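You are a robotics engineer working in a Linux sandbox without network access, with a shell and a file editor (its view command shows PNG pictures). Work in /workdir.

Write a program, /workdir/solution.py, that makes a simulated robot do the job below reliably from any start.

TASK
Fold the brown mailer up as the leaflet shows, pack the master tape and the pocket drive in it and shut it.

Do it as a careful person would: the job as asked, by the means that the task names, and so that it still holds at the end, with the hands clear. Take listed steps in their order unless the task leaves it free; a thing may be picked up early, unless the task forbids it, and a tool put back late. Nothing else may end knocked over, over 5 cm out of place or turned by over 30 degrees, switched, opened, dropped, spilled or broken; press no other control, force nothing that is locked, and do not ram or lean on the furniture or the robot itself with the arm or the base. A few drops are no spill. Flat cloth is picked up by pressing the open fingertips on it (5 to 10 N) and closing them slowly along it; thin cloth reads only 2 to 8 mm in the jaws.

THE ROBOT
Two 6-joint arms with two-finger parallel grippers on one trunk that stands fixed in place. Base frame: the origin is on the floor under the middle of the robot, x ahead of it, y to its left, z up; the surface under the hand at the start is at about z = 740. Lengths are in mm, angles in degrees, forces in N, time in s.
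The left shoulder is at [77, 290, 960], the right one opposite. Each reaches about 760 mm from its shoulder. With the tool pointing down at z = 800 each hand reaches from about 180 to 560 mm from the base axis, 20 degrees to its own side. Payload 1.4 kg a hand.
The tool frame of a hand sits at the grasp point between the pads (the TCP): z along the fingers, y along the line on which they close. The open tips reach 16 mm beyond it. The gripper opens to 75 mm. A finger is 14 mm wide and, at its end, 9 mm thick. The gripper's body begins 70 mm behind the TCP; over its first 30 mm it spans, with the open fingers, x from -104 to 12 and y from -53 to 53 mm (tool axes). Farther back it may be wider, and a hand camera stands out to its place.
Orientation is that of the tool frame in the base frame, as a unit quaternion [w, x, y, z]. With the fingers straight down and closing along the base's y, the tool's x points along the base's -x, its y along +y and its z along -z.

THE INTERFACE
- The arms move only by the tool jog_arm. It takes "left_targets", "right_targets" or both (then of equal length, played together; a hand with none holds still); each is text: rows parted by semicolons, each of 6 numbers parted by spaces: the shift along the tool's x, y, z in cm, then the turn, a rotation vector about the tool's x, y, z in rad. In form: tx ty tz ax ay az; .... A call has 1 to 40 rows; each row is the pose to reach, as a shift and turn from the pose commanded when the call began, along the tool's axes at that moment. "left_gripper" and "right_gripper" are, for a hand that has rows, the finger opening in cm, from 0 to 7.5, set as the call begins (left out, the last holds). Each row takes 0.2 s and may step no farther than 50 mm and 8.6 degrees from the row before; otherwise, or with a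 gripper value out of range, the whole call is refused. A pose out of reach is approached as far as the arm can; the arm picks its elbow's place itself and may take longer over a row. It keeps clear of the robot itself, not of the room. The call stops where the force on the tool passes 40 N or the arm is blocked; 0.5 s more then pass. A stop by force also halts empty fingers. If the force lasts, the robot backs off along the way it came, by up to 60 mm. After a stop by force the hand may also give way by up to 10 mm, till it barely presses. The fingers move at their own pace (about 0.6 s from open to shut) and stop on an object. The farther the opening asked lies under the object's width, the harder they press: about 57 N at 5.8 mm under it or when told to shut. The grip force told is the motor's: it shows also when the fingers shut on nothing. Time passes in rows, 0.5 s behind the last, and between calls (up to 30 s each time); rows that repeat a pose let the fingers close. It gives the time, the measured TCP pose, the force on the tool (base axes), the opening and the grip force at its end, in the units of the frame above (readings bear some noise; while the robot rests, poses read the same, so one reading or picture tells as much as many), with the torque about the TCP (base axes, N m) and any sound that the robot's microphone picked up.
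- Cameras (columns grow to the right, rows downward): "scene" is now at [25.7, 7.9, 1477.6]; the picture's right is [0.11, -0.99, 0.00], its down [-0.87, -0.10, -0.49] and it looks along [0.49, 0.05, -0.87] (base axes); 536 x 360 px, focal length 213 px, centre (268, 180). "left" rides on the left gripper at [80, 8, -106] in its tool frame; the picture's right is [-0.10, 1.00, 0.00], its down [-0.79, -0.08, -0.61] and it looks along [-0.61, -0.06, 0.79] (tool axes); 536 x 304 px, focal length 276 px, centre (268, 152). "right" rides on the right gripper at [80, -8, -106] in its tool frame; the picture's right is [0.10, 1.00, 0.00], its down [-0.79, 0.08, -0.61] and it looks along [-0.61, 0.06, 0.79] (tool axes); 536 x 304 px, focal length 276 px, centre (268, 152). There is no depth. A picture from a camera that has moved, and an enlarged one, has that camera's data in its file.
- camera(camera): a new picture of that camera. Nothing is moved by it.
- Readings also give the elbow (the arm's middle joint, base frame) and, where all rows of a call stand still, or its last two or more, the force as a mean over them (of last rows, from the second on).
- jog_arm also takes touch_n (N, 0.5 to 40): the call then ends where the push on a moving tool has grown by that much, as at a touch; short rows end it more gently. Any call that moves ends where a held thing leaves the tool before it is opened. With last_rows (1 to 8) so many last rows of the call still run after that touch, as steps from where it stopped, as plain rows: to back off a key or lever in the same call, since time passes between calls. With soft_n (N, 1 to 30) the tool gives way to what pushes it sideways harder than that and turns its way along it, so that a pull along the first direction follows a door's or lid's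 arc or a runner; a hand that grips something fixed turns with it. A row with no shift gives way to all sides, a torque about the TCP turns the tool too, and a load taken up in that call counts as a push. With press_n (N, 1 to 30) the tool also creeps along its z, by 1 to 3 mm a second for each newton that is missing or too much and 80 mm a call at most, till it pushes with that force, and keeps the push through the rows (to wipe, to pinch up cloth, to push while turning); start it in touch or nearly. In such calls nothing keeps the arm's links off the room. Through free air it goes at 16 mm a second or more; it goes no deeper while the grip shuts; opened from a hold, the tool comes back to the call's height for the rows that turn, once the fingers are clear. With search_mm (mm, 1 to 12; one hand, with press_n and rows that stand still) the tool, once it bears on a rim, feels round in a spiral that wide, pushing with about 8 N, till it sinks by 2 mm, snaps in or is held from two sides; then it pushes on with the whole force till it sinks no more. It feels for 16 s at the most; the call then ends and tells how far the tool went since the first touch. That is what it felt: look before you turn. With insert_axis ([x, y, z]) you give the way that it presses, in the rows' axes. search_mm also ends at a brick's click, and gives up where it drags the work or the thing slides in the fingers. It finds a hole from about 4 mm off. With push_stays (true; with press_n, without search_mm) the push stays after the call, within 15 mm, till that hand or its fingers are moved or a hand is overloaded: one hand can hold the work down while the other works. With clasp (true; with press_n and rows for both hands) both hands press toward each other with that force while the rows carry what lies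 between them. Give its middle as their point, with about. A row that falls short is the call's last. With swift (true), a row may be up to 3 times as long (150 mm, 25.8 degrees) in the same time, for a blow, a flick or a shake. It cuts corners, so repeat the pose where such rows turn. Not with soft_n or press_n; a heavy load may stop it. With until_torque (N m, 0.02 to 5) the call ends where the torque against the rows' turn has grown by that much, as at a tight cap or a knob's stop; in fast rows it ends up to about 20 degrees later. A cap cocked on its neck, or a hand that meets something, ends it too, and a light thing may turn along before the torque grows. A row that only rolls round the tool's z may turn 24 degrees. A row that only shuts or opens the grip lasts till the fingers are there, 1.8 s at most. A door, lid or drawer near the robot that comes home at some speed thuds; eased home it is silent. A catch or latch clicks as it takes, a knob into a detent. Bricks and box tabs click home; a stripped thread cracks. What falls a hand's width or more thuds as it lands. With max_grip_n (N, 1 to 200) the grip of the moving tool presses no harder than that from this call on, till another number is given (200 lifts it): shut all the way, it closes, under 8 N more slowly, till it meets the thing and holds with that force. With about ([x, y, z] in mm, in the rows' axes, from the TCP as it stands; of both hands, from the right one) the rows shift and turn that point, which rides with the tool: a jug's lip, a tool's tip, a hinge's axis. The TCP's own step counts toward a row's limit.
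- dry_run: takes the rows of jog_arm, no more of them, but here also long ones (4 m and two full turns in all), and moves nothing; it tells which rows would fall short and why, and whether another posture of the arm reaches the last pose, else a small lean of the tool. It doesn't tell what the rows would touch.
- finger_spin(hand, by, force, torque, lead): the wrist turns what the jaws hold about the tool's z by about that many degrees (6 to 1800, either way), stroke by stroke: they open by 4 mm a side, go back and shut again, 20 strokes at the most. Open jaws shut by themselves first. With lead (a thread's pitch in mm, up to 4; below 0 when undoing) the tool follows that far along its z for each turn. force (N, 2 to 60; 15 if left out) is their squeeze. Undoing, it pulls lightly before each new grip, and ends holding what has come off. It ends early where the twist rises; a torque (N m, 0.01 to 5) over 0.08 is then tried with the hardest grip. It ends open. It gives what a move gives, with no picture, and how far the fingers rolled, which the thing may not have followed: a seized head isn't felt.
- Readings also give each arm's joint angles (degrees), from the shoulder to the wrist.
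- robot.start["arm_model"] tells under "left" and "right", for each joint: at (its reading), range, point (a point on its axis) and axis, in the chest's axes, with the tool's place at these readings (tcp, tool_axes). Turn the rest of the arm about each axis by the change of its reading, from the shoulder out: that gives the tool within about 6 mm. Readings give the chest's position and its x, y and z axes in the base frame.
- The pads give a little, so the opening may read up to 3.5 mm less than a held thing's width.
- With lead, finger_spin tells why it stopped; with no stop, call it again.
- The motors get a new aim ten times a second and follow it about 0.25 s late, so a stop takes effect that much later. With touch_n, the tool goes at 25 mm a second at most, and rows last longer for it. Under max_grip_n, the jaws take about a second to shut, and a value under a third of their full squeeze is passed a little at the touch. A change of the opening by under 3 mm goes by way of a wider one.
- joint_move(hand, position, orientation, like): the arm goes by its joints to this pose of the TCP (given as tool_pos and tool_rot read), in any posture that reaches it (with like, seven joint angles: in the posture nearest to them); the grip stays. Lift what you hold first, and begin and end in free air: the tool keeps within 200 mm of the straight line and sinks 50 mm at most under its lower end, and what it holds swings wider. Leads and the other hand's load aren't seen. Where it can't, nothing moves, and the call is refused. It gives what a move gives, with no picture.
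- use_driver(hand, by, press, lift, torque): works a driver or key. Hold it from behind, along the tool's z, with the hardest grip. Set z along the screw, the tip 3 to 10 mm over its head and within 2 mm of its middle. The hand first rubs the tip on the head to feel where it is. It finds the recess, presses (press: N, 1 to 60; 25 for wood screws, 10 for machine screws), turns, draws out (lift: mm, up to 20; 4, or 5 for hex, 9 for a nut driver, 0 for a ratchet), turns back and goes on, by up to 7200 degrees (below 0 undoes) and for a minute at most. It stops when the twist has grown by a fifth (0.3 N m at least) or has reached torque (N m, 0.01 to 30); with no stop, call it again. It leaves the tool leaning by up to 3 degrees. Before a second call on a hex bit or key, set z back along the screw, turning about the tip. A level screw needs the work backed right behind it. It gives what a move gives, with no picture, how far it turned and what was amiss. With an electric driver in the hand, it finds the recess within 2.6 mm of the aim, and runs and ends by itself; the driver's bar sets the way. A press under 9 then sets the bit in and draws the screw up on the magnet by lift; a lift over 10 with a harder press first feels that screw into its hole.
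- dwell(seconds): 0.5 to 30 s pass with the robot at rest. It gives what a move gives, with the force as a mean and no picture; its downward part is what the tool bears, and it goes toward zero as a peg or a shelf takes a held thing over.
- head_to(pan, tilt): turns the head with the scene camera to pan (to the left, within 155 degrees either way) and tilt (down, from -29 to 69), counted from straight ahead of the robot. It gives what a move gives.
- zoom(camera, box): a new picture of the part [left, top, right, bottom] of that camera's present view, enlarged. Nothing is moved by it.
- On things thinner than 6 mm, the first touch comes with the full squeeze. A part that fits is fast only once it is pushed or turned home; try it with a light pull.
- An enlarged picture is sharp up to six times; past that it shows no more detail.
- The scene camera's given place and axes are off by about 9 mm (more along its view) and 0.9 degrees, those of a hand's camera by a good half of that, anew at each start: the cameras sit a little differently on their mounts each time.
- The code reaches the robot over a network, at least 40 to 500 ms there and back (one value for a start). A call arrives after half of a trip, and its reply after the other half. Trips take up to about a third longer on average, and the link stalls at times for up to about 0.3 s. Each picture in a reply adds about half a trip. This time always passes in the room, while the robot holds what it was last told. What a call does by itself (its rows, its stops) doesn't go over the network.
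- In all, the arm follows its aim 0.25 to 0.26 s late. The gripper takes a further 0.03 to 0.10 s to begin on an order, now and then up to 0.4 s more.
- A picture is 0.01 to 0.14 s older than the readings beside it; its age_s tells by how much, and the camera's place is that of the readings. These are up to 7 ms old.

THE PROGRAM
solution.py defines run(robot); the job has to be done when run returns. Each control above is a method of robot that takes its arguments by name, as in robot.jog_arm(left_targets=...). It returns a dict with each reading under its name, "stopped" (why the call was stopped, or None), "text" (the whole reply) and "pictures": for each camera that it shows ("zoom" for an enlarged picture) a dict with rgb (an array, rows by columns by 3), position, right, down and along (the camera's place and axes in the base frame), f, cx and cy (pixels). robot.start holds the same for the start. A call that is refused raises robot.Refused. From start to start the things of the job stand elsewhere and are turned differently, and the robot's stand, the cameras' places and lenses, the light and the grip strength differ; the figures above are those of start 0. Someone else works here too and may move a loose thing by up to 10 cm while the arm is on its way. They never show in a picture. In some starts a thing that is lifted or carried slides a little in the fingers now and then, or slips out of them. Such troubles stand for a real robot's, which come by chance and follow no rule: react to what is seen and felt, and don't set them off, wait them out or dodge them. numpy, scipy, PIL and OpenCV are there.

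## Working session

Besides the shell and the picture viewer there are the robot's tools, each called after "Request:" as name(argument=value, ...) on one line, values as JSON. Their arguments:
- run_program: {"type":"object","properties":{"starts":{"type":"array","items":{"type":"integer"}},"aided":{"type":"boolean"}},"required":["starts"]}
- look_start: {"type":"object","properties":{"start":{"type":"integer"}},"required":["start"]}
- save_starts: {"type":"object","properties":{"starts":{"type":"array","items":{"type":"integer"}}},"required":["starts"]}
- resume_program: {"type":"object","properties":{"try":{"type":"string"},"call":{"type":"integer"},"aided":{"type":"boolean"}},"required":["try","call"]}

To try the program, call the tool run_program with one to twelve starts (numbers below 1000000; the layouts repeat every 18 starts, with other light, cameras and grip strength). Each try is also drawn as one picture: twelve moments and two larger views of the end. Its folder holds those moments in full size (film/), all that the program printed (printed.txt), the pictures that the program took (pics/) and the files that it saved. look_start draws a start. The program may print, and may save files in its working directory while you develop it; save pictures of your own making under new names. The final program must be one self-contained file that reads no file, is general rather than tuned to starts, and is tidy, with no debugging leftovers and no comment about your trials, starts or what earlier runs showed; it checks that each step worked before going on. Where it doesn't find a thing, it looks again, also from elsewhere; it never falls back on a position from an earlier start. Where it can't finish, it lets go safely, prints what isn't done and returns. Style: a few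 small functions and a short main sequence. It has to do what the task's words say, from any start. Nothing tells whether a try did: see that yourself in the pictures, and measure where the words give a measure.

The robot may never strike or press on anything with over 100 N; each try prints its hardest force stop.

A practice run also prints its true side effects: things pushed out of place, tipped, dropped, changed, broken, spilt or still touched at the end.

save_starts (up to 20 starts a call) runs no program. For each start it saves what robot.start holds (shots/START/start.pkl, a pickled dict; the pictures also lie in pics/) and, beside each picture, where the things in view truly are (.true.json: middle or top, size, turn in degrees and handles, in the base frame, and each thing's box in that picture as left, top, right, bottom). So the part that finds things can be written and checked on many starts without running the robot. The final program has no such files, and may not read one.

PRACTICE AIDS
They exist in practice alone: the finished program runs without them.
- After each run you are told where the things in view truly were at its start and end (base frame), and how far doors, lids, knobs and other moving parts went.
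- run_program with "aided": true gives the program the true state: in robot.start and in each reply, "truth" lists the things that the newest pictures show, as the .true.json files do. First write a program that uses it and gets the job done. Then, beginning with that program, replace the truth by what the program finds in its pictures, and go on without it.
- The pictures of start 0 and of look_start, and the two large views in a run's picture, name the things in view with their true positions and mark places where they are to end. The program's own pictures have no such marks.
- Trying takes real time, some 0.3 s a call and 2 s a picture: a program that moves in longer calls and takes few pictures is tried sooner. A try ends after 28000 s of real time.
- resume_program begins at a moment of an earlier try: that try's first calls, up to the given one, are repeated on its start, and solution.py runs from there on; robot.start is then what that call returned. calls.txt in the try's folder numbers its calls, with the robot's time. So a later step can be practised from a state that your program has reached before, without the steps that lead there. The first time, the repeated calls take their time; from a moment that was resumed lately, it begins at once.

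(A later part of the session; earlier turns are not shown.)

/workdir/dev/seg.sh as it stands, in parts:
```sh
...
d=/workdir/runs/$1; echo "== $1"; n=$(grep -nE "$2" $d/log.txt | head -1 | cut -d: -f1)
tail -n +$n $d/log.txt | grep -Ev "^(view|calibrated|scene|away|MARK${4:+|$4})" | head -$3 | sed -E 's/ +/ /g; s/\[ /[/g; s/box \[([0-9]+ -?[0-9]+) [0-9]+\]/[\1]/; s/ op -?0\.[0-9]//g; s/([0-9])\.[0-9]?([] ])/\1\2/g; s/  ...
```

```bash
cd /workdir; for s in 203 213; do echo == $s; sed -n '/MARK wings/,$p' runs/060_start$s/log.txt | grep -vE '^(  TEXT|lid (24|58)|free|firm)' | sed -E 's/ (lfe|lbe|rfe|rbe|row|rwt|riw|low|lwt|liw)=[^ ]*//g' | cut -c1-190 | head -60; done
```

```text
== 203
MARK wings 357
push 1    #359 t=856 box [389  22 741] -91/0 bw=83 l=4 tf=107 R [ 24.   60.6 150.9] F [-0.5  0.1 -2.6] op 54.4
push 2    #360 t=858 box [389  22 741] -91/0 bw=83 l=6 tf=116 R [ 23.3  56.8 139.2] F [-2.1  1.2 -5.1] op 54.9
straddle  #361 t=860 box [389  23 742] -91/0 bw=82 l=6 tf=116 R [ 21.8  50.9 143.1] F [-1.9  1.8 -5.8] op 36.1
lid 48    #364 t=866 box [391  24 741] -91/0 fw=85 bw=91 l=41 tf=116 llw=102 rlw=102 R [ 21.9 -10.1 115.9] F [-1.7  1.7 -5.7] op 34.1
lid 70    #366 t=869 box [394  25 741] -90/0 fw=85 bw=91 l=64 tf=116 llw=102 rlw=102 R [ 20.9 -23.8  87.1] F [-1.   1.6 -4. ] op 33.6
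open      #368 t=871 box [388  20 741] -90/0 fw=82 bw=91 l=69 tf=100 llw=102 rlw=102 R [ 24.9 -31.1  78.2] F [ 1.4 -1.4 -2.7] op 48.1
Setback: test
FAILED test #368 t=871 box [388  20 741] -90/0  R [ 24.9 -31.1  78.2] F [ 1.4 -1.4 -2.7] op 48.1 L [-247.8  -80.9  189.3] F [-0.4 -0.   0.6] op 51.8
look      #371 fit 0.85 box [380.   -2.3 740.8] -90.6 err [-2.  -2.3] -0.6 tilt 0 fw=81(82?) bw=83(91?) l=50(54?) tf=66(88?) rlw=100(101) llw=101(101)
beside 40 68 #373 t=882 box [382   0 741] -90/0 bw=91 l=38 tf=69 R [200.2  -0.9 170.4] F [ 0.   0.1 -0.3] op 74.9
look      #375 fit 0.87 box [380.   -2.1 740.8] -90.6 err [-2.  -2.1] -0.6 tilt 0 fw=79(82?) bw=92(91?) l=37(38?) tf=69(69?) rlw=101(101) llw=102(101)
ledge     #378 t=896 box [382  -1 741] -90/0 bw=91 l=37 tf=69 llw=101 rlw=101 L [-109.1  -67.8   22.2] F [ 0.6  0.6 -2.9] op 0.0
open 22   #380 t=902 box [390  -1 741] -94/0 bw=91 l=29 tf=68 llw=101 rlw=101 R [-54.7 -41.  154.5] F [0.3 0.  0. ] op 0.1 L [-111.1  -68.8   19.9] F [ 0.6  0.4 -1.9] op 0.0
open 1    #381 t=904 box [390  -1 741] -94/0 bw=91 l=29 tf=68 llw=101 rlw=101 R [-53.9  15.7 184.7] F [ 0.6 -0.2  0. ] op 0.1 L [-111.1  -68.8   19.9] F [ 0.6  0.4 -1.9] op 0.0
open -19  #382 t=906 box [390  -1 741] -94/0 bw=91 l=29 tf=68 llw=101 rlw=101 R [-49.5  66.  189.9] F [-0.3  0.2 -0.4] op 0.1 L [-111.2  -68.8   19.9] F [ 0.6  0.4 -2. ] op 0.0
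open -40  #383 t=908 box [390  -1 741] -94/0 bw=91 l=29 tf=68 llw=101 rlw=101 R [-45.9 114.5 173.2] F [-0.  -0.1 -0.1] op 0.1 L [-111.2  -68.9   19.7] F [ 0.6  0.4 -1.9] op 0.0
opened    #385 t=919 box [390  -1 741] -94/0 bw=91 l=29 tf=68 llw=101 rlw=101 R [ 13.6 -54.3 196.1] F [ 1.4 -0.4  1.6] op 0.1 L [-111.2  -69.1   19.6] F [ 0.6  0.4 -1.7] op 0.0
look      #388 fit 0.78 box [388.2  -2.9 740.8] -94.4 err [-1.8 -1.9] -0.4 tilt 0 fw=79(82?) bw=85(91?) l=39(29?) tf=69(68) rlw=102(101) llw=101(101)
look      #388 fit 0.78 box [388.7  -2.8 740.8] -94.2 err [-1.3 -1.8] -0.2 tilt 0 fw=80(82?) bw=83(91?) l=42(29?) tf=68(68) rlw=102(101) llw=101(101)
look      #388 fit 0.85 box [387.9  -2.9 740.8] -94.3 err [-2.1 -1.9] -0.3 tilt 0 fw=79(82?) bw=88(91?) l=34(29?) tf=69(68) rlw=101(101) llw=101(101)
beside 28 72 #390 t=933 box [390  -1 741] -94/0 bw=91 l=29 tf=68 R [200.   -0.2 171.2] F [-0.1  0.1 -0.6] op 74.9
look      #392 fit 0.94 box [388.2  -2.9 740.8] -94.3 err [-1.8 -1.9] -0.3 tilt 0 fw=79(82?) bw=91(91?) l=29(29?) tf=72(68) rlw=103(101) llw=101(101)
ledge     #395 t=946 box [390  -1 741] -94/0 bw=91 l=29 tf=68 llw=101 rlw=101 L [-79.  -37.3  65.9] F [  1.    0.5 -14.1] op 0.0
open 16   #397 t=952 box [390  -1 741] -94/0 bw=86 l=19 tf=70 llw=101 rlw=101 R [-53.7 -31.  161.1] F [ 0.3  0.5 -0. ] op 0.0 L [-79.1 -37.3  65.8] F [  1.    0.6 -14.2] op 0.0
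open -2   #398 t=954 box [390  -1 741] -94/0 bw=82 l=-1 tf=69 llw=101 rlw=101 R [-53.7  18.8 185.5] F [-0.4  0.9 -0.8] op 0.0 L [-79.1 -37.3  65.8] F [  1.    0.5 -14.1] op 0.0
open -21  #399 t=956 box [390  -1 741] -94/0 bw=82 l=-21 tf=66 llw=101 rlw=101 R [-53.5  66.1 190.8] F [ 0.3  0.4 -0.6] op 0.0 L [-79.1 -37.3  65.8] F [  1.    0.5 -14.1] op 0.0
open -40  #400 t=958 box [390  -1 741] -94/0 bw=82 l=-38 tf=61 llw=101 rlw=101 R [-53.3 108.2 182.3] F [ 0.3  0.6 -1.4] op 0.0 L [-79.  -37.3  65.8] F [  0.9   0.5 -14.1] op 0.0
opened    #402 t=969 box [390  -1 741] -94/0 bw=82 l=-2 tf=69 llw=101 rlw=101 R [ 13.9 -56.1 194.8] F [ 0.3 -0.1  0.5] op 0.0 L [-79.1 -37.3  65.8] F [  1.    0.5 -14. ] op 0.0
look      #405 fit 0.89 box [388.4  -3.2 740.8] -94.1 err [-1.6 -2.2] -0.1 tilt 0 fw=80(82?) bw=81(82?) tf=72(69?) rlw=100(101) llw=101(101)
slid      #411 t=989 box [388  22 743] -91/1  L [-25.1 -50.5  37.6] F [-0.1 -0.5  1.2] op 2.4
carried   #412 t=990 box [387  24 743] -91/1  L [-26.2 -52.1  37.8] F [-0.2 -0.6  1.2] op 2.4
look      #418 fit 0.95 box [385.2  21.4 740.8] -91.1 err [-1.8 -2.6] -0.1 tilt 0 fw=87(89?) bw=81(82?) tf=65(69) rlw=100(101) llw=101(101)
push 1    #420 t=1007 box [388  24 741] -91/0 bw=82 l=22 tf=71 R [ 22.5  69.2 153.3] F [-0.  -0.4 -2.8] op 53.7
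push 2    #421 t=1009 box [388  24 741] -91/0 bw=82 l=27 tf=69 R [ 20.6  59.4 143.1] F [-1.3  1.  -5.3] op 54.1
straddle  #422 t=1011 box [388  24 742] -91/0 bw=82 l=25 tf=69 R [ 19.   56.1 146.3] F [-1.4  2.1 -6.2] op 32.8
lid 48    #425 t=1017 box [373  23 741] -96/0 fw=89 bw=91 l=61 tf=69 llw=101 rlw=101 R [ 27.3  -7.3 105.7] F [-0.3 -0.4 -1.5] op 32.3
lid 70    #427 t=1020 box [374  26 741] -96/0 fw=89 bw=91 l=83 tf=60 llw=101 rlw=101 R [ 24.  -21.1  87.3] F [-3.1  1.4 -4.6] op 32.3
open      #429 t=1023 box [363  26 741] -99/0 fw=89 bw=91 l=84 tf=52 llw=101 rlw=101 R [ 22.  -24.   86.2] F [ 0.7 -2.1 -3.4] op 47.8
home      #431 t=1032 box [339  20 741] -100/0 fw=89 bw=91 l=84 tf=54 llw=101 rlw=101 R [ 28.6 -41.6  72.1] F [-0.9 -1.5 -8.7] op 48.3
tucked    #432 t=1036 box [339  21 741] -101/0 fw=89 bw=91 l=52 tf=55 llw=101 rlw=101 R [ 29.2 -42.5 139.8] F [0.6 0.1 0.6] op 48.4
look      #435 fit 0.39 box [360.8  13.6 740.8] -100.6 err [21.8 -7.4] 0.4 tilt 0 fw=86(89?) bw=92(91?) l=36(52?) tf=87(55) rlw=98(101) llw=102(101)
look      #435 fit 0.37 box [367.7  13.5 740.8] -100.5 err [28.7 -7.5] 0.5 tilt 0 fw=86(89?) bw=91(91?) l=36(52?) tf=88(55) rlw=99(101) llw=101(101)
look      #435 fit 0.36 box [384.7  10.5 740.8] -100.9 err [ 45.7 -10.5] 0.1 tilt 0 fw=88(89?) bw=91(91?) l=35(52?) tf=87(55) rlw=100(101) llw=101(101)
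look      #436 fit 0.89 box [336.3  18.1 740.8] -100.7 err [-2.7 -2.9] 0.3 tilt 0 fw=87(89?) bw=92(91?) l=56(52?) tf=84(55) rlw=101(101) llw=101(101)
beside 52 60 #438 t=1061 box [339  21 741] -101/0 bw=91? l=52 tf=55 R [200.2  -0.7 170.4] F [-0.1  0.2 -0.4] op 75.3
look      #440 fit 0.89 box [336.4  17.7 740.8] -100.7 err [-2.6 -3.3] 0.3 tilt 0 fw=86(89?) bw=93(91?) l=50(52?) tf=60(55) rlw=103(101) llw=101(101)
ledge     #443 t=1074 box [339  20 741] -101/0 bw=91 l=52 tf=55 llw=101 rlw=101 L [-80.3 -36.6  65.1] F [  1.4   0.6 -14.3] op 0.0
open 33   #445 t=1081 box [339  20 741] -101/0 bw=91 l=30 tf=64 llw=101 rlw=101 R [-54.5 -64.3 140.3] F [0.8 0.5 1.1] op 0.1 L [-80.3 -36.6  65.2] F [  1.5   0.6 -14.4] op 0.0
open 9    #446 t=1084 box [339  20 741] -101/0 bw=82 l=9 tf=60 llw=101 rlw=101 R [-55.2   0.7 187.5] F [-0.1  0.6 -0.3] op 0.1 L [-80.3 -36.5  65.2] F [  1.5   0.6 -14.4] op 0.0
open -15  #447 t=1086 box [339  20 741] -101/0 bw=82 l=-18 tf=56 llw=101 rlw=101 R [-53.7  65.1 198.7] F [ 0.2  0.7 -0.5] op 0.1 L [-80.3 -36.6  65.2] F [  1.5   0.6 -14.4] op 0.0
open -40  #448 t=1088 box [339  20 741] -101/0 bw=82 l=-41 tf=53 llw=101 rlw=101 R [-50.1 121.4 181.1] F [ 0.1  0.6 -1.2] op 0.1 L [-81.5 -36.5  63.9] F [  1.8   0.7 -14.2] op 0.0
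opened    #450 t=1099 box [339  20 741] -101/0 bw=82 l=-5 tf=69 llw=101 rlw=101 R [ 12.4 -49.8 210.2] F [ 0.5 -0.3  0.5] op 0.1 L [-81.4 -36.5  63.8] F [  1.6   0.6 -14. ] op 0.0
look      #453 fit 0.80 box [336.7  17.7 740.8] -100.5 err [-2.3 -2.3] 0.5 tilt 0 fw=88(89?) bw=84(82?) l=9(-5?) tf=59(69) rlw=104(101) llw=101(101)
look      #453 fit 0.59 box [335.5  11.7 740.8] -100.6 err [-3.5 -8.3] 0.4 tilt 0 fw=87(89?) bw=84(82?) l=51(-5?) tf=59(69) rlw=103(101) llw=101(101)
look      #453 fit 0.69 box [339.1  17.4 740.8] -100.1 err [ 0.1 -2.6] 0.9 tilt 0 fw=86(89?) bw=81(82?) l=80(-5?) tf=61(69) rlw=103(101) llw=101(101)
slid      #459 t=1122 box [384  25 743] -91/2  L [-27.9 -54.1  40.1] F [-0.2  0.4 -0.2] op 2.3
carried   #460 t=1124 box [387  24 743] -90/2  L [-26.8 -51.6  40.1] F [-0.2  0.4 -0.3] op 2.3
look      #466 fit 0.94 box [384.9  21.8 740.8] -90.4 err [-2.1 -2.2] -0.4 tilt 0 fw=88(90?) bw=75(82?) l=9(-4?) tf=60(69) rlw=100(101) llw=100(101)
push 1    #468 t=1141 box [387  24 741] -90/0 bw=82 l=22 tf=69 R [ 21.2  69.1 153.7] F [-0.4  0.5 -3.5] op 54.6
== 213
MARK wings 415
push 1    #417 t=827 box [368  31 741] -88/0 bw=84 l=4 tf=108 R [ 22.9  55.1 148. ] F [ 0.2  0.2 -1.8] op 54.1
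push 2    #418 t=828 box [368  31 742] -88/0 bw=84 l=5 tf=116 R [ 22.2  51.7 136.7] F [-1.6  1.5 -4.7] op 54.5
straddle  #419 t=830 box [368  31 743] -88/2 bw=84 l=6 tf=116 R [ 21.2  48.6 140.2] F [-1.7  1.9 -5.4] op 38.1
lid 48    #422 t=834 box [368  32 741] -88/0 fw=86 bw=88 l=44 tf=116 llw=101 rlw=101 R [ 21.5  -9.5 112.1] F [-1.1  1.1 -4.9] op 37.0
lid 70    #424 t=838 box [371  34 741] -87/0 fw=86 bw=88 l=68 tf=116 llw=101 rlw=101 R [ 20.5 -22.7  83.7] F [ 0.3  0.6 -2.7] op 35.8
STOPPED stopped in row 1 (right hand): the held thing left the tool; the commanded pose is now the measured one
STOPPED stopped in row 1 (right hand): the held thing left the tool; the commanded pose is now the measured one
open      #428 t=842 box [377  33 741] -87/0 fw=82 bw=91 l=74 tf=98 llw=101 rlw=101 R [ 24.6 -32.   74.7] F [ 1.4 -1.5 -1.9] op 48.5
Setback: test
FAILED test #428 t=842 box [377  33 741] -87/0  R [ 24.6 -32.   74.7] F [ 1.4 -1.5 -1.9] op 48.5 L [-245.6  -59.6  189.4] F [-0.3 -0.1  0.5] op 51.8
look      #433 fit 0.84 box [376.4  13.5 740.4] -91.1 err [ 8.4 -3.5] -1.1 tilt 0 fw=81(82?) bw=86(91?) l=51(57?) tf=70(72) rlw=100(101) llw=102(101)
beside 44 72 #435 t=853 box [368  17 741] -90/0 bw=91? l=41 tf=72 R [200.1  -0.3 170.7] F [-0.1  0.2 -0.5] op 75.0
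look      #437 fit 0.93 box [376.4  13.3 740.4] -91.1 err [ 8.4 -3.7] -1.1 tilt 0 fw=81(82?) bw=93(91?) l=39(41?) tf=73(72) rlw=101(101) llw=103(101)
ledge     #440 t=864 box [368  16 741] -90/0 bw=91 l=41 tf=72 llw=101 rlw=101 L [-79.4 -35.5  66.6] F [  1.2  -1.  -14.8] op 0.1
open 24   #442 t=870 box [368  16 742] -90/0 bw=91 l=21 tf=77 llw=101 rlw=101 R [-53.1 -50.  142.9] F [0.7 0.7 0.8] op 0.0 L [-78.5 -36.4  66.5] F [  0.8  -0.9 -14.5] op 0.1
open 3    #443 t=872 box [368  16 742] -90/0 bw=82 l=4 tf=68 llw=101 rlw=101 R [-53.6   7.7 181.2] F [-0.8  0.9 -0.7] op 0.0 L [-78.5 -36.4  66.5] F [  0.8  -0.9 -14.5] op 0.1
open -18  #444 t=874 box [368  16 741] -90/0 bw=82 l=-18 tf=66 llw=101 rlw=101 R [-53.3  59.1 190. ] F [ 0.4  0.5 -0.5] op 0.0 L [-78.5 -36.4  66.5] F [  0.8  -0.9 -14.5] op 0.1
open -40  #445 t=876 box [368  16 741] -90/0 bw=82 l=-39 tf=62 llw=101 rlw=101 R [-52.6 109.8 179.7] F [ 0.7  0.4 -1. ] op 0.0 L [-78.5 -36.4  66.5] F [  0.8  -0.9 -14.5] op 0.1
opened    #447 t=886 box [368  16 741] -90/0 bw=82 l=-4 tf=72 llw=101 rlw=101 R [ 13.7 -53.5 193.7] F [ 1.  -0.   1.2] op 0.0 L [-78.4 -36.4  66.6] F [  0.7  -0.9 -14.4] op 0.1
look      #450 fit 0.76 box [376.9  13.4 740.4] -91.1 err [ 8.9 -2.6] -1.1 tilt 0 fw=80(82?) bw=83(82?) l=13(-4?) tf=74(72?) rlw=101(101) llw=99(101)
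look      #450 fit 0.51 box [376.6   5.2 740.4] -91.1 err [  8.6 -10.8] -1.1 tilt 0 fw=80(82?) bw=84(82?) l=47(-4?) tf=73(72?) rlw=101(101) llw=103(101)
look      #450 fit 0.71 box [377.6  12.3 740.4] -90.7 err [ 9.6 -3.7] -0.7 tilt 0 fw=80(82?) bw=83(82?) l=32(-4?) tf=73(72?) rlw=101(101) llw=104(101)
slid      #456 t=904 box [373  25 744] -90/3  L [-25.2 -49.8  42.7] F [-0.1 -0.1  0.5] op 2.4
carried   #457 t=905 box [373  27 744] -90/2  L [-26.7 -49.8  42.5] F [-0.2 -0.2  0.6] op 2.4
look      #463 fit 0.79 box [382.1  24.4 740.4] -90.8 err [ 9.1 -2.6] -0.8 tilt 0 fw=86(88?) bw=85(82?) l=13(-2?) tf=71(72) rlw=101(101) llw=98(101)
look      #463 fit 0.67 box [382.5  23.  740.4] -90.9 err [ 9.5 -4. ] -0.9 tilt 0 fw=90(88?) bw=97(82?) l=12(-2?) tf=73(72) rlw=101(101) llw=100(101)
look      #463 fit 0.63 box [373.1  24.5 740.4] -90.5 err [ 0.1 -2.5] -0.5 tilt 0 fw=90(88?) bw=82(82?) l=12(-2?) tf=73(72) rlw=101(101) llw=99(101)
push 1    #465 t=922 box [373  27 741] -90/0 bw=82 l=4 tf=72 R [ 26.2  42.8 145.5] F [ 0.5 -0.5 -0.6] op 53.5
push 2    #466 t=923 box [373  27 741] -90/0 bw=82 l=-4 tf=72 R [ 24.5  49.8 123.9] F [ 0.5 -0.4 -0.7] op 53.5
straddle  #467 t=924 box [374  29 741] -92/0 bw=82 l=-5 tf=72 R [ 24.   49.4 123.9] F [ 0.5 -0.3 -0.6] op 50.8
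lid 48    #470 t=928 box [374  29 741] -93/0 fw=88 bw=82 l=25 tf=72 llw=101 rlw=101 R [ 22.7  18.5 110.7] F [ 0.7 -0.9 -2.5] op 51.1
lid 70    #472 t=931 box [373  28 741] -92/0 fw=88 bw=83 l=46 tf=72 llw=101 rlw=101 R [22.9  0.3 93.7] F [-1.6  1.6 -4.1] op 51.1
open      #474 t=933 box [373  29 741] -93/0 fw=88 bw=85 l=34 tf=71 llw=101 rlw=101 R [ 21.8   2.9 102.9] F [ 1.1 -3.1 -4.2] op 51.1
home      #476 t=942 box [371  30 741] -93/0 fw=88 bw=87 l=4 tf=79 llw=101 rlw=96 R [ 22.7  22.7 110. ] F [ -1.8  -5.3 -11.7] op 51.7
tucked    #477 t=945 box [380  21 786] -94/15 fw=88 bw=87 l=-13 tf=80 llw=101 rlw=94 R [ 28.1  18.4 167.7] F [ 1.  -0.3  2.5] op 51.8
look      #480 fit 0.03 box [358.    4.8 740.4] -81.8 err [126.  269.8] 54.2 tilt 38 fw=86(88) bw=91(87) l=36(-17) tf=88(80) rlw=101(94) llw=98(101)
look      #480 fit 0.03 box [369.8   4.9 740.4] -99.9 err [137.8 269.9] 36.1 tilt 38 fw=86(88) bw=91(87) l=36(-17) tf=88(80) rlw=101(94) llw=98(101)
look      #480 fit 0.02 box [362.   12.9 740.4] -99.8 err [130.  277.9] 36.2 tilt 38 fw=86(88) bw=91(87) l=36(-17) tf=88(80) rlw=101(94) llw=98(101)
look      #481 fit 0.23 box [379.2 -40.9 740.4] -133.9 err [147.2 224.1] 2.1 tilt 38 fw=86(88) bw=91(87) l=36(-17) tf=88(80) rlw=101(94) llw=98(101)
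look      #481 fit 0.24 box [371.1 -32.1 740.4] -133.7 err [139.1 232.9] 2.3 tilt 38 fw=86(88) bw=91(87) l=36(-17) tf=88(80) rlw=101(94) llw=98(101)
look      #481 fit 0.23 box [363.2 -24.2 740.4] -133.7 err [131.2 240.8] 2.3 tilt 38 fw=86(88) bw=91(87) l=36(-17) tf=88(80) rlw=101(94) llw=98(101)
look      #485 fit 0.02 box [357.6   4.8 740.4] -81.9 err [113.6 309.8] 77.1 tilt 0 fw=86(88?) bw=91(82?) l=36(-16?) tf=88(58?) rlw=101(98?) llw=98(101?)
look      #485 fit 0.02 box [369.8   4.5 740.4] -99.8 err [125.8 309.5] 59.2 tilt 0 fw=86(88?) bw=91(82?) l=36(-16?) tf=88(58?) rlw=101(98?) llw=98(101?)
look      #485 fit 0.01 box [362.   12.4 740.4] -99.7 err [118.  317.4] 59.3 tilt 0 fw=86(88?) bw=91(82?) l=36(-16?) tf=88(58?) rlw=101(98?) llw=98(101?)
look      #486 fit 0.24 box [375.5 -36.1 740.4] -133.9 err [131.5 268.9] 25.1 tilt 0 fw=86(88?) bw=91(82?) l=36(-16?) tf=88(58?) rlw=101(98?) llw=98(101?)
look      #486 fit 0.23 box [367.8 -28.  740.4] -133.7 err [123.8 277. ] 25.3 tilt 0 fw=86(88?) bw=91(82?) l=36(-16?) tf=88(58?) rlw=101(98?) llw=98(101?)
look      #486 fit 0.24 box [383.1 -44.1 740.4] -134.0 err [139.1 260.9] 25.0 tilt 0 fw=86(88?) bw=91(82?) l=36(-16?) tf=88(58?) rlw=101(98?) llw=98(101?)
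STOPPED stopped in row 1 (right hand): the held thing left the tool; the commanded pose is now the measured one
look      #493 fit 0.03 box [365.2   0.  740.4] -81.9 err [121.2 305. ] 77.1 tilt 0 fw=86(88?) bw=91(82?) l=36(-16?) tf=88(58?) rlw=101(98?) llw=98(101?)
look      #493 fit 0.00 box [358.    0.3 740.4] -99.7 err [114.  305.3] 59.3 tilt 0 fw=86(88?) bw=91(82?) l=36(-16?) tf=88(58?) rlw=101(98?) llw=98(101?)
look      #493 fit 0.03 box [357.6   8.3 740.4] -81.8 err [113.6 313.3] 77.2 tilt 0 fw=86(88?) bw=91(82?) l=36(-16?) tf=88(58?) rlw=101(98?) llw=98(101?)
look      #494 fit 0.23 box [375.4 -31.8 740.4] -133.4 err [131.4 273.2] 25.6 tilt 0 fw=86(88?) bw=91(82?) l=36(-16?) tf=88(58?) rlw=101(98?) llw=98(101?)
look      #494 fit 0.23 box [368.  -24.1 740.4] -133.5 err [124.  280.9] 25.5 tilt 0 fw=86(88?) bw=91(82?) l=36(-16?) tf=88(58?) rlw=101(98?) llw=98(101?)
look      #494 fit 0.22 box [383.4 -40.7 740.4] -133.6 err [139.4 264.3] 25.4 tilt 0 fw=86(88?) bw=91(82?) l=36(-16?) tf=88(58?) rlw=101(98?) llw=98(101?)
look      #498 fit 0.02 box [357.8   0.4 740.4] -81.7 err [113.8 305.4] 77.3 tilt 0 fw=86(88?) bw=91(82?) l=36(-16?) tf=88(58?) rlw=101(98?) llw=98(101?)
look      #498 fit 0.01 box [365.9   4.4 740.4] -99.7 err [121.9 309.4] 59.3 tilt 0 fw=86(88?) bw=91(82?) l=36(-16?) tf=88(58?) rlw=101(98?) llw=98(101?)
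look      #498 fit 0.02 box [358.    9.1 740.4] -99.9 err [114.  314.1] 59.1 tilt 0 fw=86(88?) bw=91(82?) l=36(-16?) tf=88(58?) rlw=101(98?) llw=98(101?)
look      #499 fit 0.23 box [375.5 -40.2 740.4] -133.9 err [131.5 264.8] 25.1 tilt 0 fw=86(88?) bw=91(82?) l=36(-16?) tf=88(58?) rlw=101(98?) llw=98(101?)
look      #499 fit 0.23 box [367.6 -32.3 740.4] -134.0 err [123.6 272.7] 25.0 tilt 0 fw=86(88?) bw=91(82?) l=36(-16?) tf=88(58?) rlw=101(98?) llw=98(101?)
```

```bash
cd /workdir; for s in 199 211 204 206 215; do echo == $s; sed -n '/^FAILED test/,$p' runs/060_start$s/log.txt | grep -E '^(FAILED|beside|opened|push|straddle|lid 70|home|tucked|shut|end|ledge)' | sed -E 's/ (lfe|lbe|rfe|rbe|row|rwt|riw|low|lwt|liw|llw|rlw)=[^ ]*//g; s/ t=[0-9]+//; s/ L \[.*//' | cut -c1-150 | head -32; done
```

```text
== 199
FAILED test #393 box [389  25 741] -91/0  R [ 20.  -12.  108.3] F [-0.5  1.5 -4.1] op 39.8
beside 20 72 #401 box [383  14 741] -93/0 bw=91? l=20 tf=74 R [200.8  -1.1 170.4] F [ 0.   0.2 -0.4] op 74.3
ledge     #406 box [383  14 741] -93/0 bw=91 l=20 tf=74
opened    #413 box [383  13 741] -93/0 bw=82 l=-13 tf=74 R [ 13.2 -63.9 194.4] F [-0.7  0.1 -0.5] op 0.0
push 1    #431 box [386  21 741] -91/0 bw=82 l=-11 tf=113 R [ 24.4  82.  149.8] F [-0.2 -0.3 -2.4] op 53.6
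push 2    #432 box [386  21 742] -91/0 bw=82 l=-11 tf=116 R [ 20.4  75.7 141. ] F [-1.1  1.  -5. ] op 53.7
straddle  #433 box [386  21 744] -91/3 bw=82 l=-6 tf=116 R [ 19.3  73.8 143.6] F [-1.3  1.6 -5.5] op 38.9
lid 70    #438 box [386  21 741] -91/0 fw=88 bw=85 l=68 tf=116 R [ 19.  -21.8  90.6] F [-1.5  2.4 -3.2] op 32.6
home      #442 box [383  15 741] -91/0 fw=87 bw=91 l=91 tf=88 R [ 38.4 -43.4  69. ] F [-0.7 -1.1 -5.7] op 47.5
tucked    #443 box [383  15 741] -91/0 fw=87 bw=91 l=91 tf=88 R [ 38.5 -44.5 136.4] F [0.6 0.2 0.8] op 47.6
beside 92 76 #448 box [383  15 741] -91/0 bw=91? l=91 tf=88 R [200.7  -2.  169.3] F [ 0.1 -0.1  0.2] op 74.5
shut      #457 box [384  13 741] -92/0 fw=90 bw=90 l=93 tf=87 R [ -8.9 -17.  129.9] F [ 0.7 -0.2  1.1] op 0.2
beside 92 76 #462 box [384  13 741] -92/0 bw=90? l=93 tf=87 R [200.9  -1.3 169. ] F [ 0.2 -0.1  0.4] op 75.1
end       #466 box [384  13 741] -92/0 fw=90? bw=90? l=93? tf=87?
== 211
FAILED test #395 box [397  12 746] -88/5  R [ 24.1 -29.5  75.6] F [ 1.3 -1.  -2.2] op 47.7
beside 44 72 #402 box [382  -7 741] -90/0 bw=91 l=42 tf=72 R [200.1  -1.3 170.2] F [ 0.2  0.  -0.2] op 74.9
ledge     #407 box [383  -8 741] -89/0 bw=91 l=42 tf=72
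opened    #414 box [383  -8 741] -89/0 bw=82 l=-1 tf=72 R [ 13.7 -54.8 192.3] F [ 1.7 -0.3  1.6] op 0.0
push 1    #432 box [386  19 741] -90/0 bw=82 l=26 tf=73 R [ 24.3  64.4 150.1] F [-0.1 -0.3 -2.4] op 53.8
push 2    #433 box [386  19 741] -90/0 bw=82 l=29 tf=72 R [ 22.4  55.6 139.4] F [-1.7  1.5 -4.9] op 53.9
straddle  #434 box [386  19 741] -91/0 bw=82 l=23 tf=72 R [ 22.2  66.5 125.6] F [ 0.5 -0.4 -1.8] op 32.2
lid 70    #439 box [345  27 741] -107/0 fw=89 bw=91 l=47 tf=71 R [25.4  5.8 93.8] F [-1.5  0.5 -3.2] op 32.1
home      #443 box [296  38 741] -126/0 fw=89? bw=91 l=11 tf=71 R [ 53.3 -44.5  52.9] F [-0.3 -0.4 -1. ] op 48.1
tucked    #444 box [296  38 741] -126/0 fw=89? bw=91 l=11 tf=71 R [ 53.6 -45.3 119.6] F [0.8 0.1 1.3] op 48.1
FAILED the fingers missed the front wall #451 box [306   4 741] -131/0  R [245.3 195.  189. ] F [0.3 0.2 0.8] op 48.1
FAILED the fingers missed the front wall #461 box [328 -42 741] -135/0  R [210.3 167.3 189.6] F [0.1 0.2 0.3] op 48.1
push 1    #509 box [388  19 741] -90/0 bw=88 l=29 tf=72 R [ 22.9  42.7 145.1] F [-0.1  0.6 -2.3] op 54.1
push 2    #510 box [388  19 741] -90/0 bw=88 l=33 tf=72 R [ 21.   45.4 120.6] F [ 0.4  0.7 -1.7] op 54.1
straddle  #511 box [388  19 741] -91/0 bw=88 l=26 tf=71 R [ 21.2  49.8 118.9] F [ 0.7 -0.  -1.2] op 32.0
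lid 70    #516 box [382  19 741] -92/0 fw=88 bw=91 l=82 tf=61 R [25.9  5.3 85.6] F [-2.7  1.2 -4.5] op 31.9
home      #520 box [345  13 741] -97/0 fw=89 bw=91 l=78 tf=57 R [ 34.4 -25.   71.9] F [-0.7 -0.8 -7.6] op 47.6
tucked    #521 box [344  13 741] -97/0 fw=89 bw=91 l=49 tf=58 R [ 35.7 -25.6 139. ] F [0.3 0.1 0.7] op 47.7
beside 52 56 #527 box [344  13 741] -97/0 bw=91? l=49 tf=58 R [199.1  -0.6 170. ] F [0.2 0.1 0.1] op 75.0
ledge     #532 box [344  13 741] -97/0 bw=91 l=48 tf=58
opened    #539 box [344  12 741] -97/0 bw=82 l=11 tf=69 R [ 12.4 -49.1 213.1] F [ 0.6 -0.3  0.5] op 0.1
push 1    #557 box [388  15 741] -90/0 bw=82 l=24 tf=92 R [ 23.5  45.4 155.4] F [-0.7  0.8 -3. ] op 54.2
push 2    #558 box [388  15 747] -90/6 bw=82 l=27 tf=116 R [ 21.2  49.1 135.5] F [-0.8  1.6 -3.5] op 54.4
straddle  #559 box [391  15 758] -90/19 bw=82 l=39 tf=116 R [ 21.1  53.2 134.5] F [-0.4  1.2 -3.1] op 32.5
lid 70    #565 box [407  10 741] -86/0 fw=89 bw=82 l=83 tf=93 R [ 31.6 -10.1  78.2] F [ 0.6 -1.   0.3] op 31.5
home      #569 box [399   4 741] -88/0 fw=82 bw=83 l=100 tf=78 R [ 43.7 -35.1  66.4] F [-0.6 -1.7 -3.7] op 48.2
tucked    #570 box [399   4 741] -88/0 fw=82 bw=83 l=86 tf=87 R [ 48.7 -35.3 125.2] F [ 0.7 -0.8  3.9] op 48.3
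beside 92 88 #577 box [399   4 741] -88/0 bw=83 l=86 tf=87 R [200.6  -0.6 169.8] F [ 0.   0.1 -0. ] op 75.1
shut      #586 box [400   4 741] -88/0 fw=91 bw=83? l=97 tf=82 R [ -8.9 -25.  130.3] F [ 0.7 -0.1  0.7] op 0.6
beside 92 72 #591 box [400   4 741] -88/0 bw=83 l=97 tf=82 R [200.7  -0.5 170.5] F [ 0.2  0.2 -0.4] op 75.0
end       #595 box [400   4 741] -88/0 fw=91? bw=83? l=97? tf=82?
== 204
FAILED test #392 box [380  18 743] -87/1  R [ 32.  -30.4  70.7] F [ 3.  -3.8  1.3] op 47.6
beside 48 68 #400 box [374  -9 741] -86/0 bw=91 l=41 tf=72 R [201.   -3.5 169.6] F [0.  0.1 0.1] op 74.7
ledge     #405 box [375 -11 742] -86/0 bw=91 l=41 tf=72
opened    #412 box [375 -11 741] -86/0 bw=82 l=-6 tf=72 R [ 13.4 -52.1 199.1] F [ 1.4 -0.3  1.7] op 0.0
push 1    #430 box [380  25 741] -91/0 bw=82 l=15 tf=79 R [ 21.7  72.6 156.5] F [-0.6 -0.3 -3.7] op 54.1
push 2    #431 box [380  25 741] -91/0 bw=82 l=23 tf=72 R [ 20.2  63.4 142. ] F [-1.4  1.3 -5.3] op 54.0
straddle  #432 box [381  25 743] -91/2 bw=82 l=23 tf=72 R [ 19.3  61.6 147. ] F [-1.5  1.7 -6.7] op 31.7
lid 70    #437 box [367  24 741] -96/0 fw=88 bw=91 l=77 tf=71 R [ 26.2 -17.8  89.9] F [-2.7  0.8 -3.6] op 31.0
home      #441 box [333  14 741] -104/0 fw=89 bw=91 l=82 tf=57 R [ 34.5 -44.5  71.1] F [-0.6 -1.5 -7. ] op 48.0
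tucked    #442 box [332  14 741] -105/0 fw=89 bw=91 l=50 tf=58 R [ 35.5 -45.3 138. ] F [0.7 0.2 0.8] op 48.1
beside 56 52 #448 box [332  14 741] -105/0 bw=91? l=50 tf=58 R [199.7   0.2 171.3] F [-0.1  0.4 -1.2] op 74.9
ledge     #453 box [332  14 741] -105/0 bw=91 l=49 tf=58
opened    #460 box [332  14 741] -105/0 bw=91 l=39 tf=60 R [ 13.  -45.7 218.1] F [ 0.7 -0.1  0.5] op 0.0
beside 44 60 #465 box [332  14 741] -105/0 bw=91? l=39 tf=60 R [199.8  -0.2 169.9] F [0.  0.1 0. ] op 75.2
ledge     #470 box [332  14 741] -105/0 bw=91 l=39 tf=60
opened    #477 box [332  14 741] -105/0 bw=82 l=-5 tf=72 R [ 12.9 -51.2 208.2] F [ 0.8 -0.2  0.7] op 0.1
push 1    #495 box [378  23 741] -91/0 bw=82 l=21 tf=73 R [ 24.2  70.7 150.5] F [-0.4 -0.1 -2.5] op 54.4
push 2    #496 box [378  23 742] -91/0 bw=82 l=25 tf=72 R [ 21.1  61.8 141.7] F [-1.6  1.4 -5. ] op 54.6
straddle  #497 box [379  23 744] -91/3 bw=82 l=26 tf=72 R [ 19.8  60.5 145.1] F [-1.3  1.6 -5.9] op 32.2
lid 70    #502 box [356  26 741] -101/0 fw=89 bw=91 l=82 tf=65 R [ 24.2 -23.8  83.8] F [-1.7  1.2 -3.4] op 31.9
home      #506 box [323  16 741] -107/0 fw=90 bw=91 l=78 tf=58 R [ 34.1 -45.2  70.5] F [-1.2 -1.4 -8.5] op 48.1
tucked    #507 box [321  17 741] -108/0 fw=90 bw=91 l=48 tf=58 R [ 35.2 -46.5 137.5] F [1.  0.1 0.9] op 48.5
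beside 52 60 #513 box [321  17 741] -108/0 bw=91? l=48 tf=58 R [199.1   0.2 170.8] F [ 0.1  0.2 -0.5] op 75.2
ledge     #518 box [321  17 741] -108/0 bw=91 l=48 tf=58
opened    #525 box [321  16 741] -108/0 bw=83 l=28 tf=60 R [ 11.1 -49.3 213. ] F [ 1.3 -0.4  1. ] op 0.1
beside 32 52 #530 box [321  16 741] -108/0 bw=83? l=28 tf=60 R [200.   -0.9 169.6] F [0.4 0.3 0.2] op 74.6
ledge     #535 box [321  16 742] -108/0 bw=83 l=28 tf=60
opened    #542 box [321  16 741] -108/0 bw=83 l=25 tf=60 R [ 11.9 -53.6 212. ] F [ 2.  -0.1  1.5] op 0.0
== 206
FAILED test #364 box [397  23 741] -88/0  R [ 20.1 -15.8 107.8] F [-0.7  0.7 -2.9] op 32.1
beside 28 68 #374 box [391   6 741] -91/0 bw=91? l=27 tf=68 R [201.5  -1.2 171.1] F [-0.2  0.2 -0.7] op 75.0
ledge     #379 box [391   6 741] -91/0 bw=91 l=27 tf=68
opened    #386 box [391   6 741] -91/0 bw=83 l=-3 tf=68 R [ 13.1 -55.8 198.5] F [0.3 0.  0.4] op 0.2
push 1    #404 box [382  31 741] -90/0 bw=83 l=13 tf=81 R [ 20.5  68.4 158.5] F [-0.8 -0.  -3.6] op 53.6
push 2    #405 box [382  31 741] -90/0 bw=83 l=19 tf=81 R [ 17.8  59.8 149.2] F [-1.5  1.4 -6.3] op 53.5
straddle  #406 box [382  31 742] -90/0 bw=82 l=16 tf=92 R [ 17.1  57.3 154.6] F [-2.2  2.1 -7.5] op 32.4
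lid 70    #411 box [391  25 741] -86/0 fw=89 bw=90 l=74 tf=79 R [ 25.1 -33.8  82.5] F [-2.   1.3 -2.6] op 32.1
home      #415 box [387  19 741] -86/0 fw=90 bw=91? l=86 tf=45 R [ 25.1 -49.3  75.2] F [-0.7 -1.3 -8.9] op 48.3
tucked    #416 box [387  19 741] -86/0 fw=90 bw=91? l=52 tf=55 R [ 24.8 -51.2 142.4] F [1.1 0.1 1.2] op 48.5
beside 52 56 #421 box [387  19 741] -86/0 bw=91? l=52 tf=55 R [201.9  -1.4 171.4] F [-0.2  0.1 -0.8] op 75.1
ledge     #426 box [387  19 741] -86/0 bw=91 l=52 tf=55
opened    #433 box [387  19 741] -86/0 bw=91 l=47 tf=66 R [ 15.5 -51.  209.3] F [-0.3  0.1  0.2] op 0.0
beside 48 68 #438 box [387  19 741] -86/0 bw=91? l=47 tf=66 R [201.6   0.7 170.6] F [-0.1  0.1 -0.4] op 74.9
ledge     #443 box [387  19 741] -86/0 bw=91 l=47 tf=66
opened    #450 box [387  19 741] -86/0 bw=91 l=50 tf=68 R [ 14.4 -53.7 198.8] F [ 0.6 -0.2  0.8] op 0.0
beside 52 68 #455 box [387  19 741] -86/0 bw=91? l=50 tf=68 R [200.6  -0.7 169.5] F [-0.  -0.1  0.2] op 75.1
ledge     #460 box [387  19 741] -86/0 bw=91 l=50 tf=68
opened    #467 box [388  18 741] -86/0 bw=83 l=1 tf=68 R [ 13.9 -51.5 200.7] F [-0.4  0.3 -0. ] op 0.0
push 1    #485 box [382  31 741] -90/0 bw=83 l=27 tf=70 R [ 23.6  59.3 149.6] F [-0.1 -0.2 -2.1] op 53.8
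push 2    #486 box [382  31 741] -90/0 bw=83 l=32 tf=68 R [ 21.7  51.7 138.2] F [-1.5  1.5 -4.5] op 54.1
straddle  #487 box [382  31 741] -90/0 bw=84 l=24 tf=68 R [ 23.7  63.5 118.6] F [ 0.9 -0.5 -0.4] op 33.0
lid 70    #492 box [342  39 741] -107/0 fw=90 bw=91 l=48 tf=68 R [27.5  9.8 89. ] F [-1.4  0.3 -3.1] op 32.9
home      #496 box [301  50 741] -126/0 fw=90 bw=91 l=10 tf=68 R [ 55.4 -40.3  50.8] F [-0.6 -0.2 -1.1] op 47.7
tucked    #497 box [301  50 741] -126/0 fw=90? bw=91 l=10 tf=68 R [ 55.1 -41.  117.1] F [ 1.3 -0.1  1.6] op 47.7
FAILED the fingers missed the front wall #504 box [318  -4 741] -133/0  R [247.2 191.4 190.4] F [ 0.1  0.2 -0.1] op 47.7
FAILED the fingers missed the front wall #514 box [331 -59 741] -140/0  R [195.  168.5 190.9] F [ 0.1  0.2 -0.4] op 47.7
FAILED the fingers missed the front wall #524 box [337 -95 741] -146/0  R [148.4 140.6 190.5] F [ 0.1  0.1 -0.2] op 47.7
FAILED the fingers missed the front wall #547 box [438   8 746] -94/5  R [288.6 -88.8 189.7] F [0.2 0.  0.2] op 47.7
FAILED could not set the mailer straight #554 box [455   4 741] -98/0  R [ 285.  -106.5  189.9] F [0.3 0.1 0.2] op 47.7
== 215
FAILED test #363 box [402  25 741] -91/0  R [ 23.4 -31.2  77.2] F [ 1.2 -1.  -2.8] op 47.9
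beside 44 72 #370 box [396  14 741] -93/0 bw=91 l=41 tf=73 R [200.8  -1.3 170. ] F [ 0.   0.2 -0.2] op 74.7
ledge     #375 box [396  14 741] -93/0 bw=91 l=41 tf=73
opened    #382 box [396  13 741] -93/0 bw=82 l=-5 tf=73 R [ 13.3 -52.1 197.1] F [ 1.4 -0.5  0.8] op 0.3
push 1    #400 box [385  25 741] -90/0 bw=82 l=20 tf=76 R [ 21.5  71.6 152.9] F [-0.5  0.1 -2.9] op 54.6
push 2    #401 box [385  25 741] -90/0 bw=82 l=24 tf=74 R [ 20.6  64.1 142.6] F [-2.   1.6 -5.7] op 54.6
straddle  #402 box [386  26 745] -90/4 bw=82 l=27 tf=74 R [ 19.5  61.6 146.5] F [-2.   2.  -6.6] op 32.8
lid 70    #407 box [373  26 741] -96/0 fw=89 bw=91 l=79 tf=73 R [ 25.4 -17.7  88.9] F [-0.8  0.5 -2. ] op 32.7
home      #411 box [343  14 741] -102/0 fw=90 bw=91 l=82 tf=59 R [ 33.7 -40.7  72.9] F [-0.7 -0.9 -6.9] op 48.1
tucked    #412 box [342  15 741] -103/0 fw=90 bw=91 l=50 tf=59 R [ 33.8 -42.5 140. ] F [ 1.2 -0.2  1.1] op 48.2
beside 52 60 #418 box [342  15 741] -103/0 bw=91? l=50 tf=59 R [199.9  -0.  169.1] F [ 0.3 -0.   0.6] op 75.1
ledge     #423 box [342  15 741] -103/0 bw=91 l=50 tf=59
opened    #430 box [342  14 741] -103/0 bw=82 l=-6 tf=72 R [ 13.2 -49.6 209.5] F [0.6 0.1 0.2] op 0.1
push 1    #448 box [384  26 741] -90/0 bw=82 l=18 tf=74 R [ 22.6  73.1 154.9] F [-0.9  0.4 -3.7] op 53.7
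push 2    #449 box [384  26 742] -90/0 bw=82 l=23 tf=74 R [ 20.7  64.4 143.1] F [-1.8  1.3 -5.5] op 54.2
straddle  #450 box [385  26 753] -90/13 bw=82 l=38 tf=74 R [ 19.6  65.  143.3] F [-1.6  1.7 -5.9] op 32.2
lid 70    #455 box [373  26 741] -95/0 fw=90 bw=91 l=79 tf=73 R [ 26.1 -12.7  88.5] F [-0.5 -0.2 -1.1] op 31.6
home      #459 box [341  14 741] -103/0 fw=91 bw=91 l=83 tf=61 R [ 36.6 -39.   73. ] F [-1.1 -0.8 -6.9] op 48.3
tucked    #460 box [341  15 741] -103/0 fw=91 bw=91 l=50 tf=61 R [ 37.3 -39.5 140.2] F [0.5 0.2 0.7] op 48.8
beside 52 64 #466 box [341  15 741] -103/0 bw=91? l=50 tf=61 R [200.8   0.7 169. ] F [ 0.2 -0.   0.6] op 75.2
ledge     #471 box [341  15 741] -103/0 bw=91 l=50 tf=61
opened    #478 box [341  15 741] -103/0 bw=82 l=-6 tf=73 R [ 12.3 -50.5 206.6] F [ 1.1 -0.1  0.7] op 0.0
push 1    #496 box [383  26 741] -90/0 bw=82 l=20 tf=76 R [ 22.9  72.  153.6] F [-0.8  0.2 -3.4] op 54.0
push 2    #497 box [383  26 742] -90/1 bw=82 l=24 tf=74 R [ 20.8  64.6 143.2] F [-2.1  1.6 -5.8] op 54.4
straddle  #498 box [387  26 758] -90/19 bw=82 l=47 tf=74 R [ 20.3  68.  139.9] F [-1.4  1.2 -5.2] op 33.1
lid 70    #503 box [374  27 741] -95/0 fw=91 bw=91 l=78 tf=73 R [27.  -6.1 90.3] F [-0.3 -0.2 -1.1] op 31.8
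home      #507 box [338  15 741] -103/0 fw=91 bw=91 l=78 tf=63 R [ 37.6 -36.5  73.5] F [-0.6 -0.7 -5.8] op 47.6
tucked    #508 box [337  15 741] -103/0 fw=91 bw=91 l=48 tf=63 R [ 36.7 -37.2 139.7] F [ 1.6 -0.1  1.6] op 47.6
beside 48 64 #514 box [337  15 741] -103/0 bw=91? l=48 tf=63 R [199.7  -0.5 169.9] F [-0.   0.1  0.1] op 74.5
ledge     #519 box [337  15 741] -103/0 bw=91 l=47 tf=63
opened    #526 box [338  15 741] -103/0 bw=82 l=-7 tf=73 R [ 12.7 -52.2 204.6] F [ 2.7 -0.5  1.6] op 0.0
```

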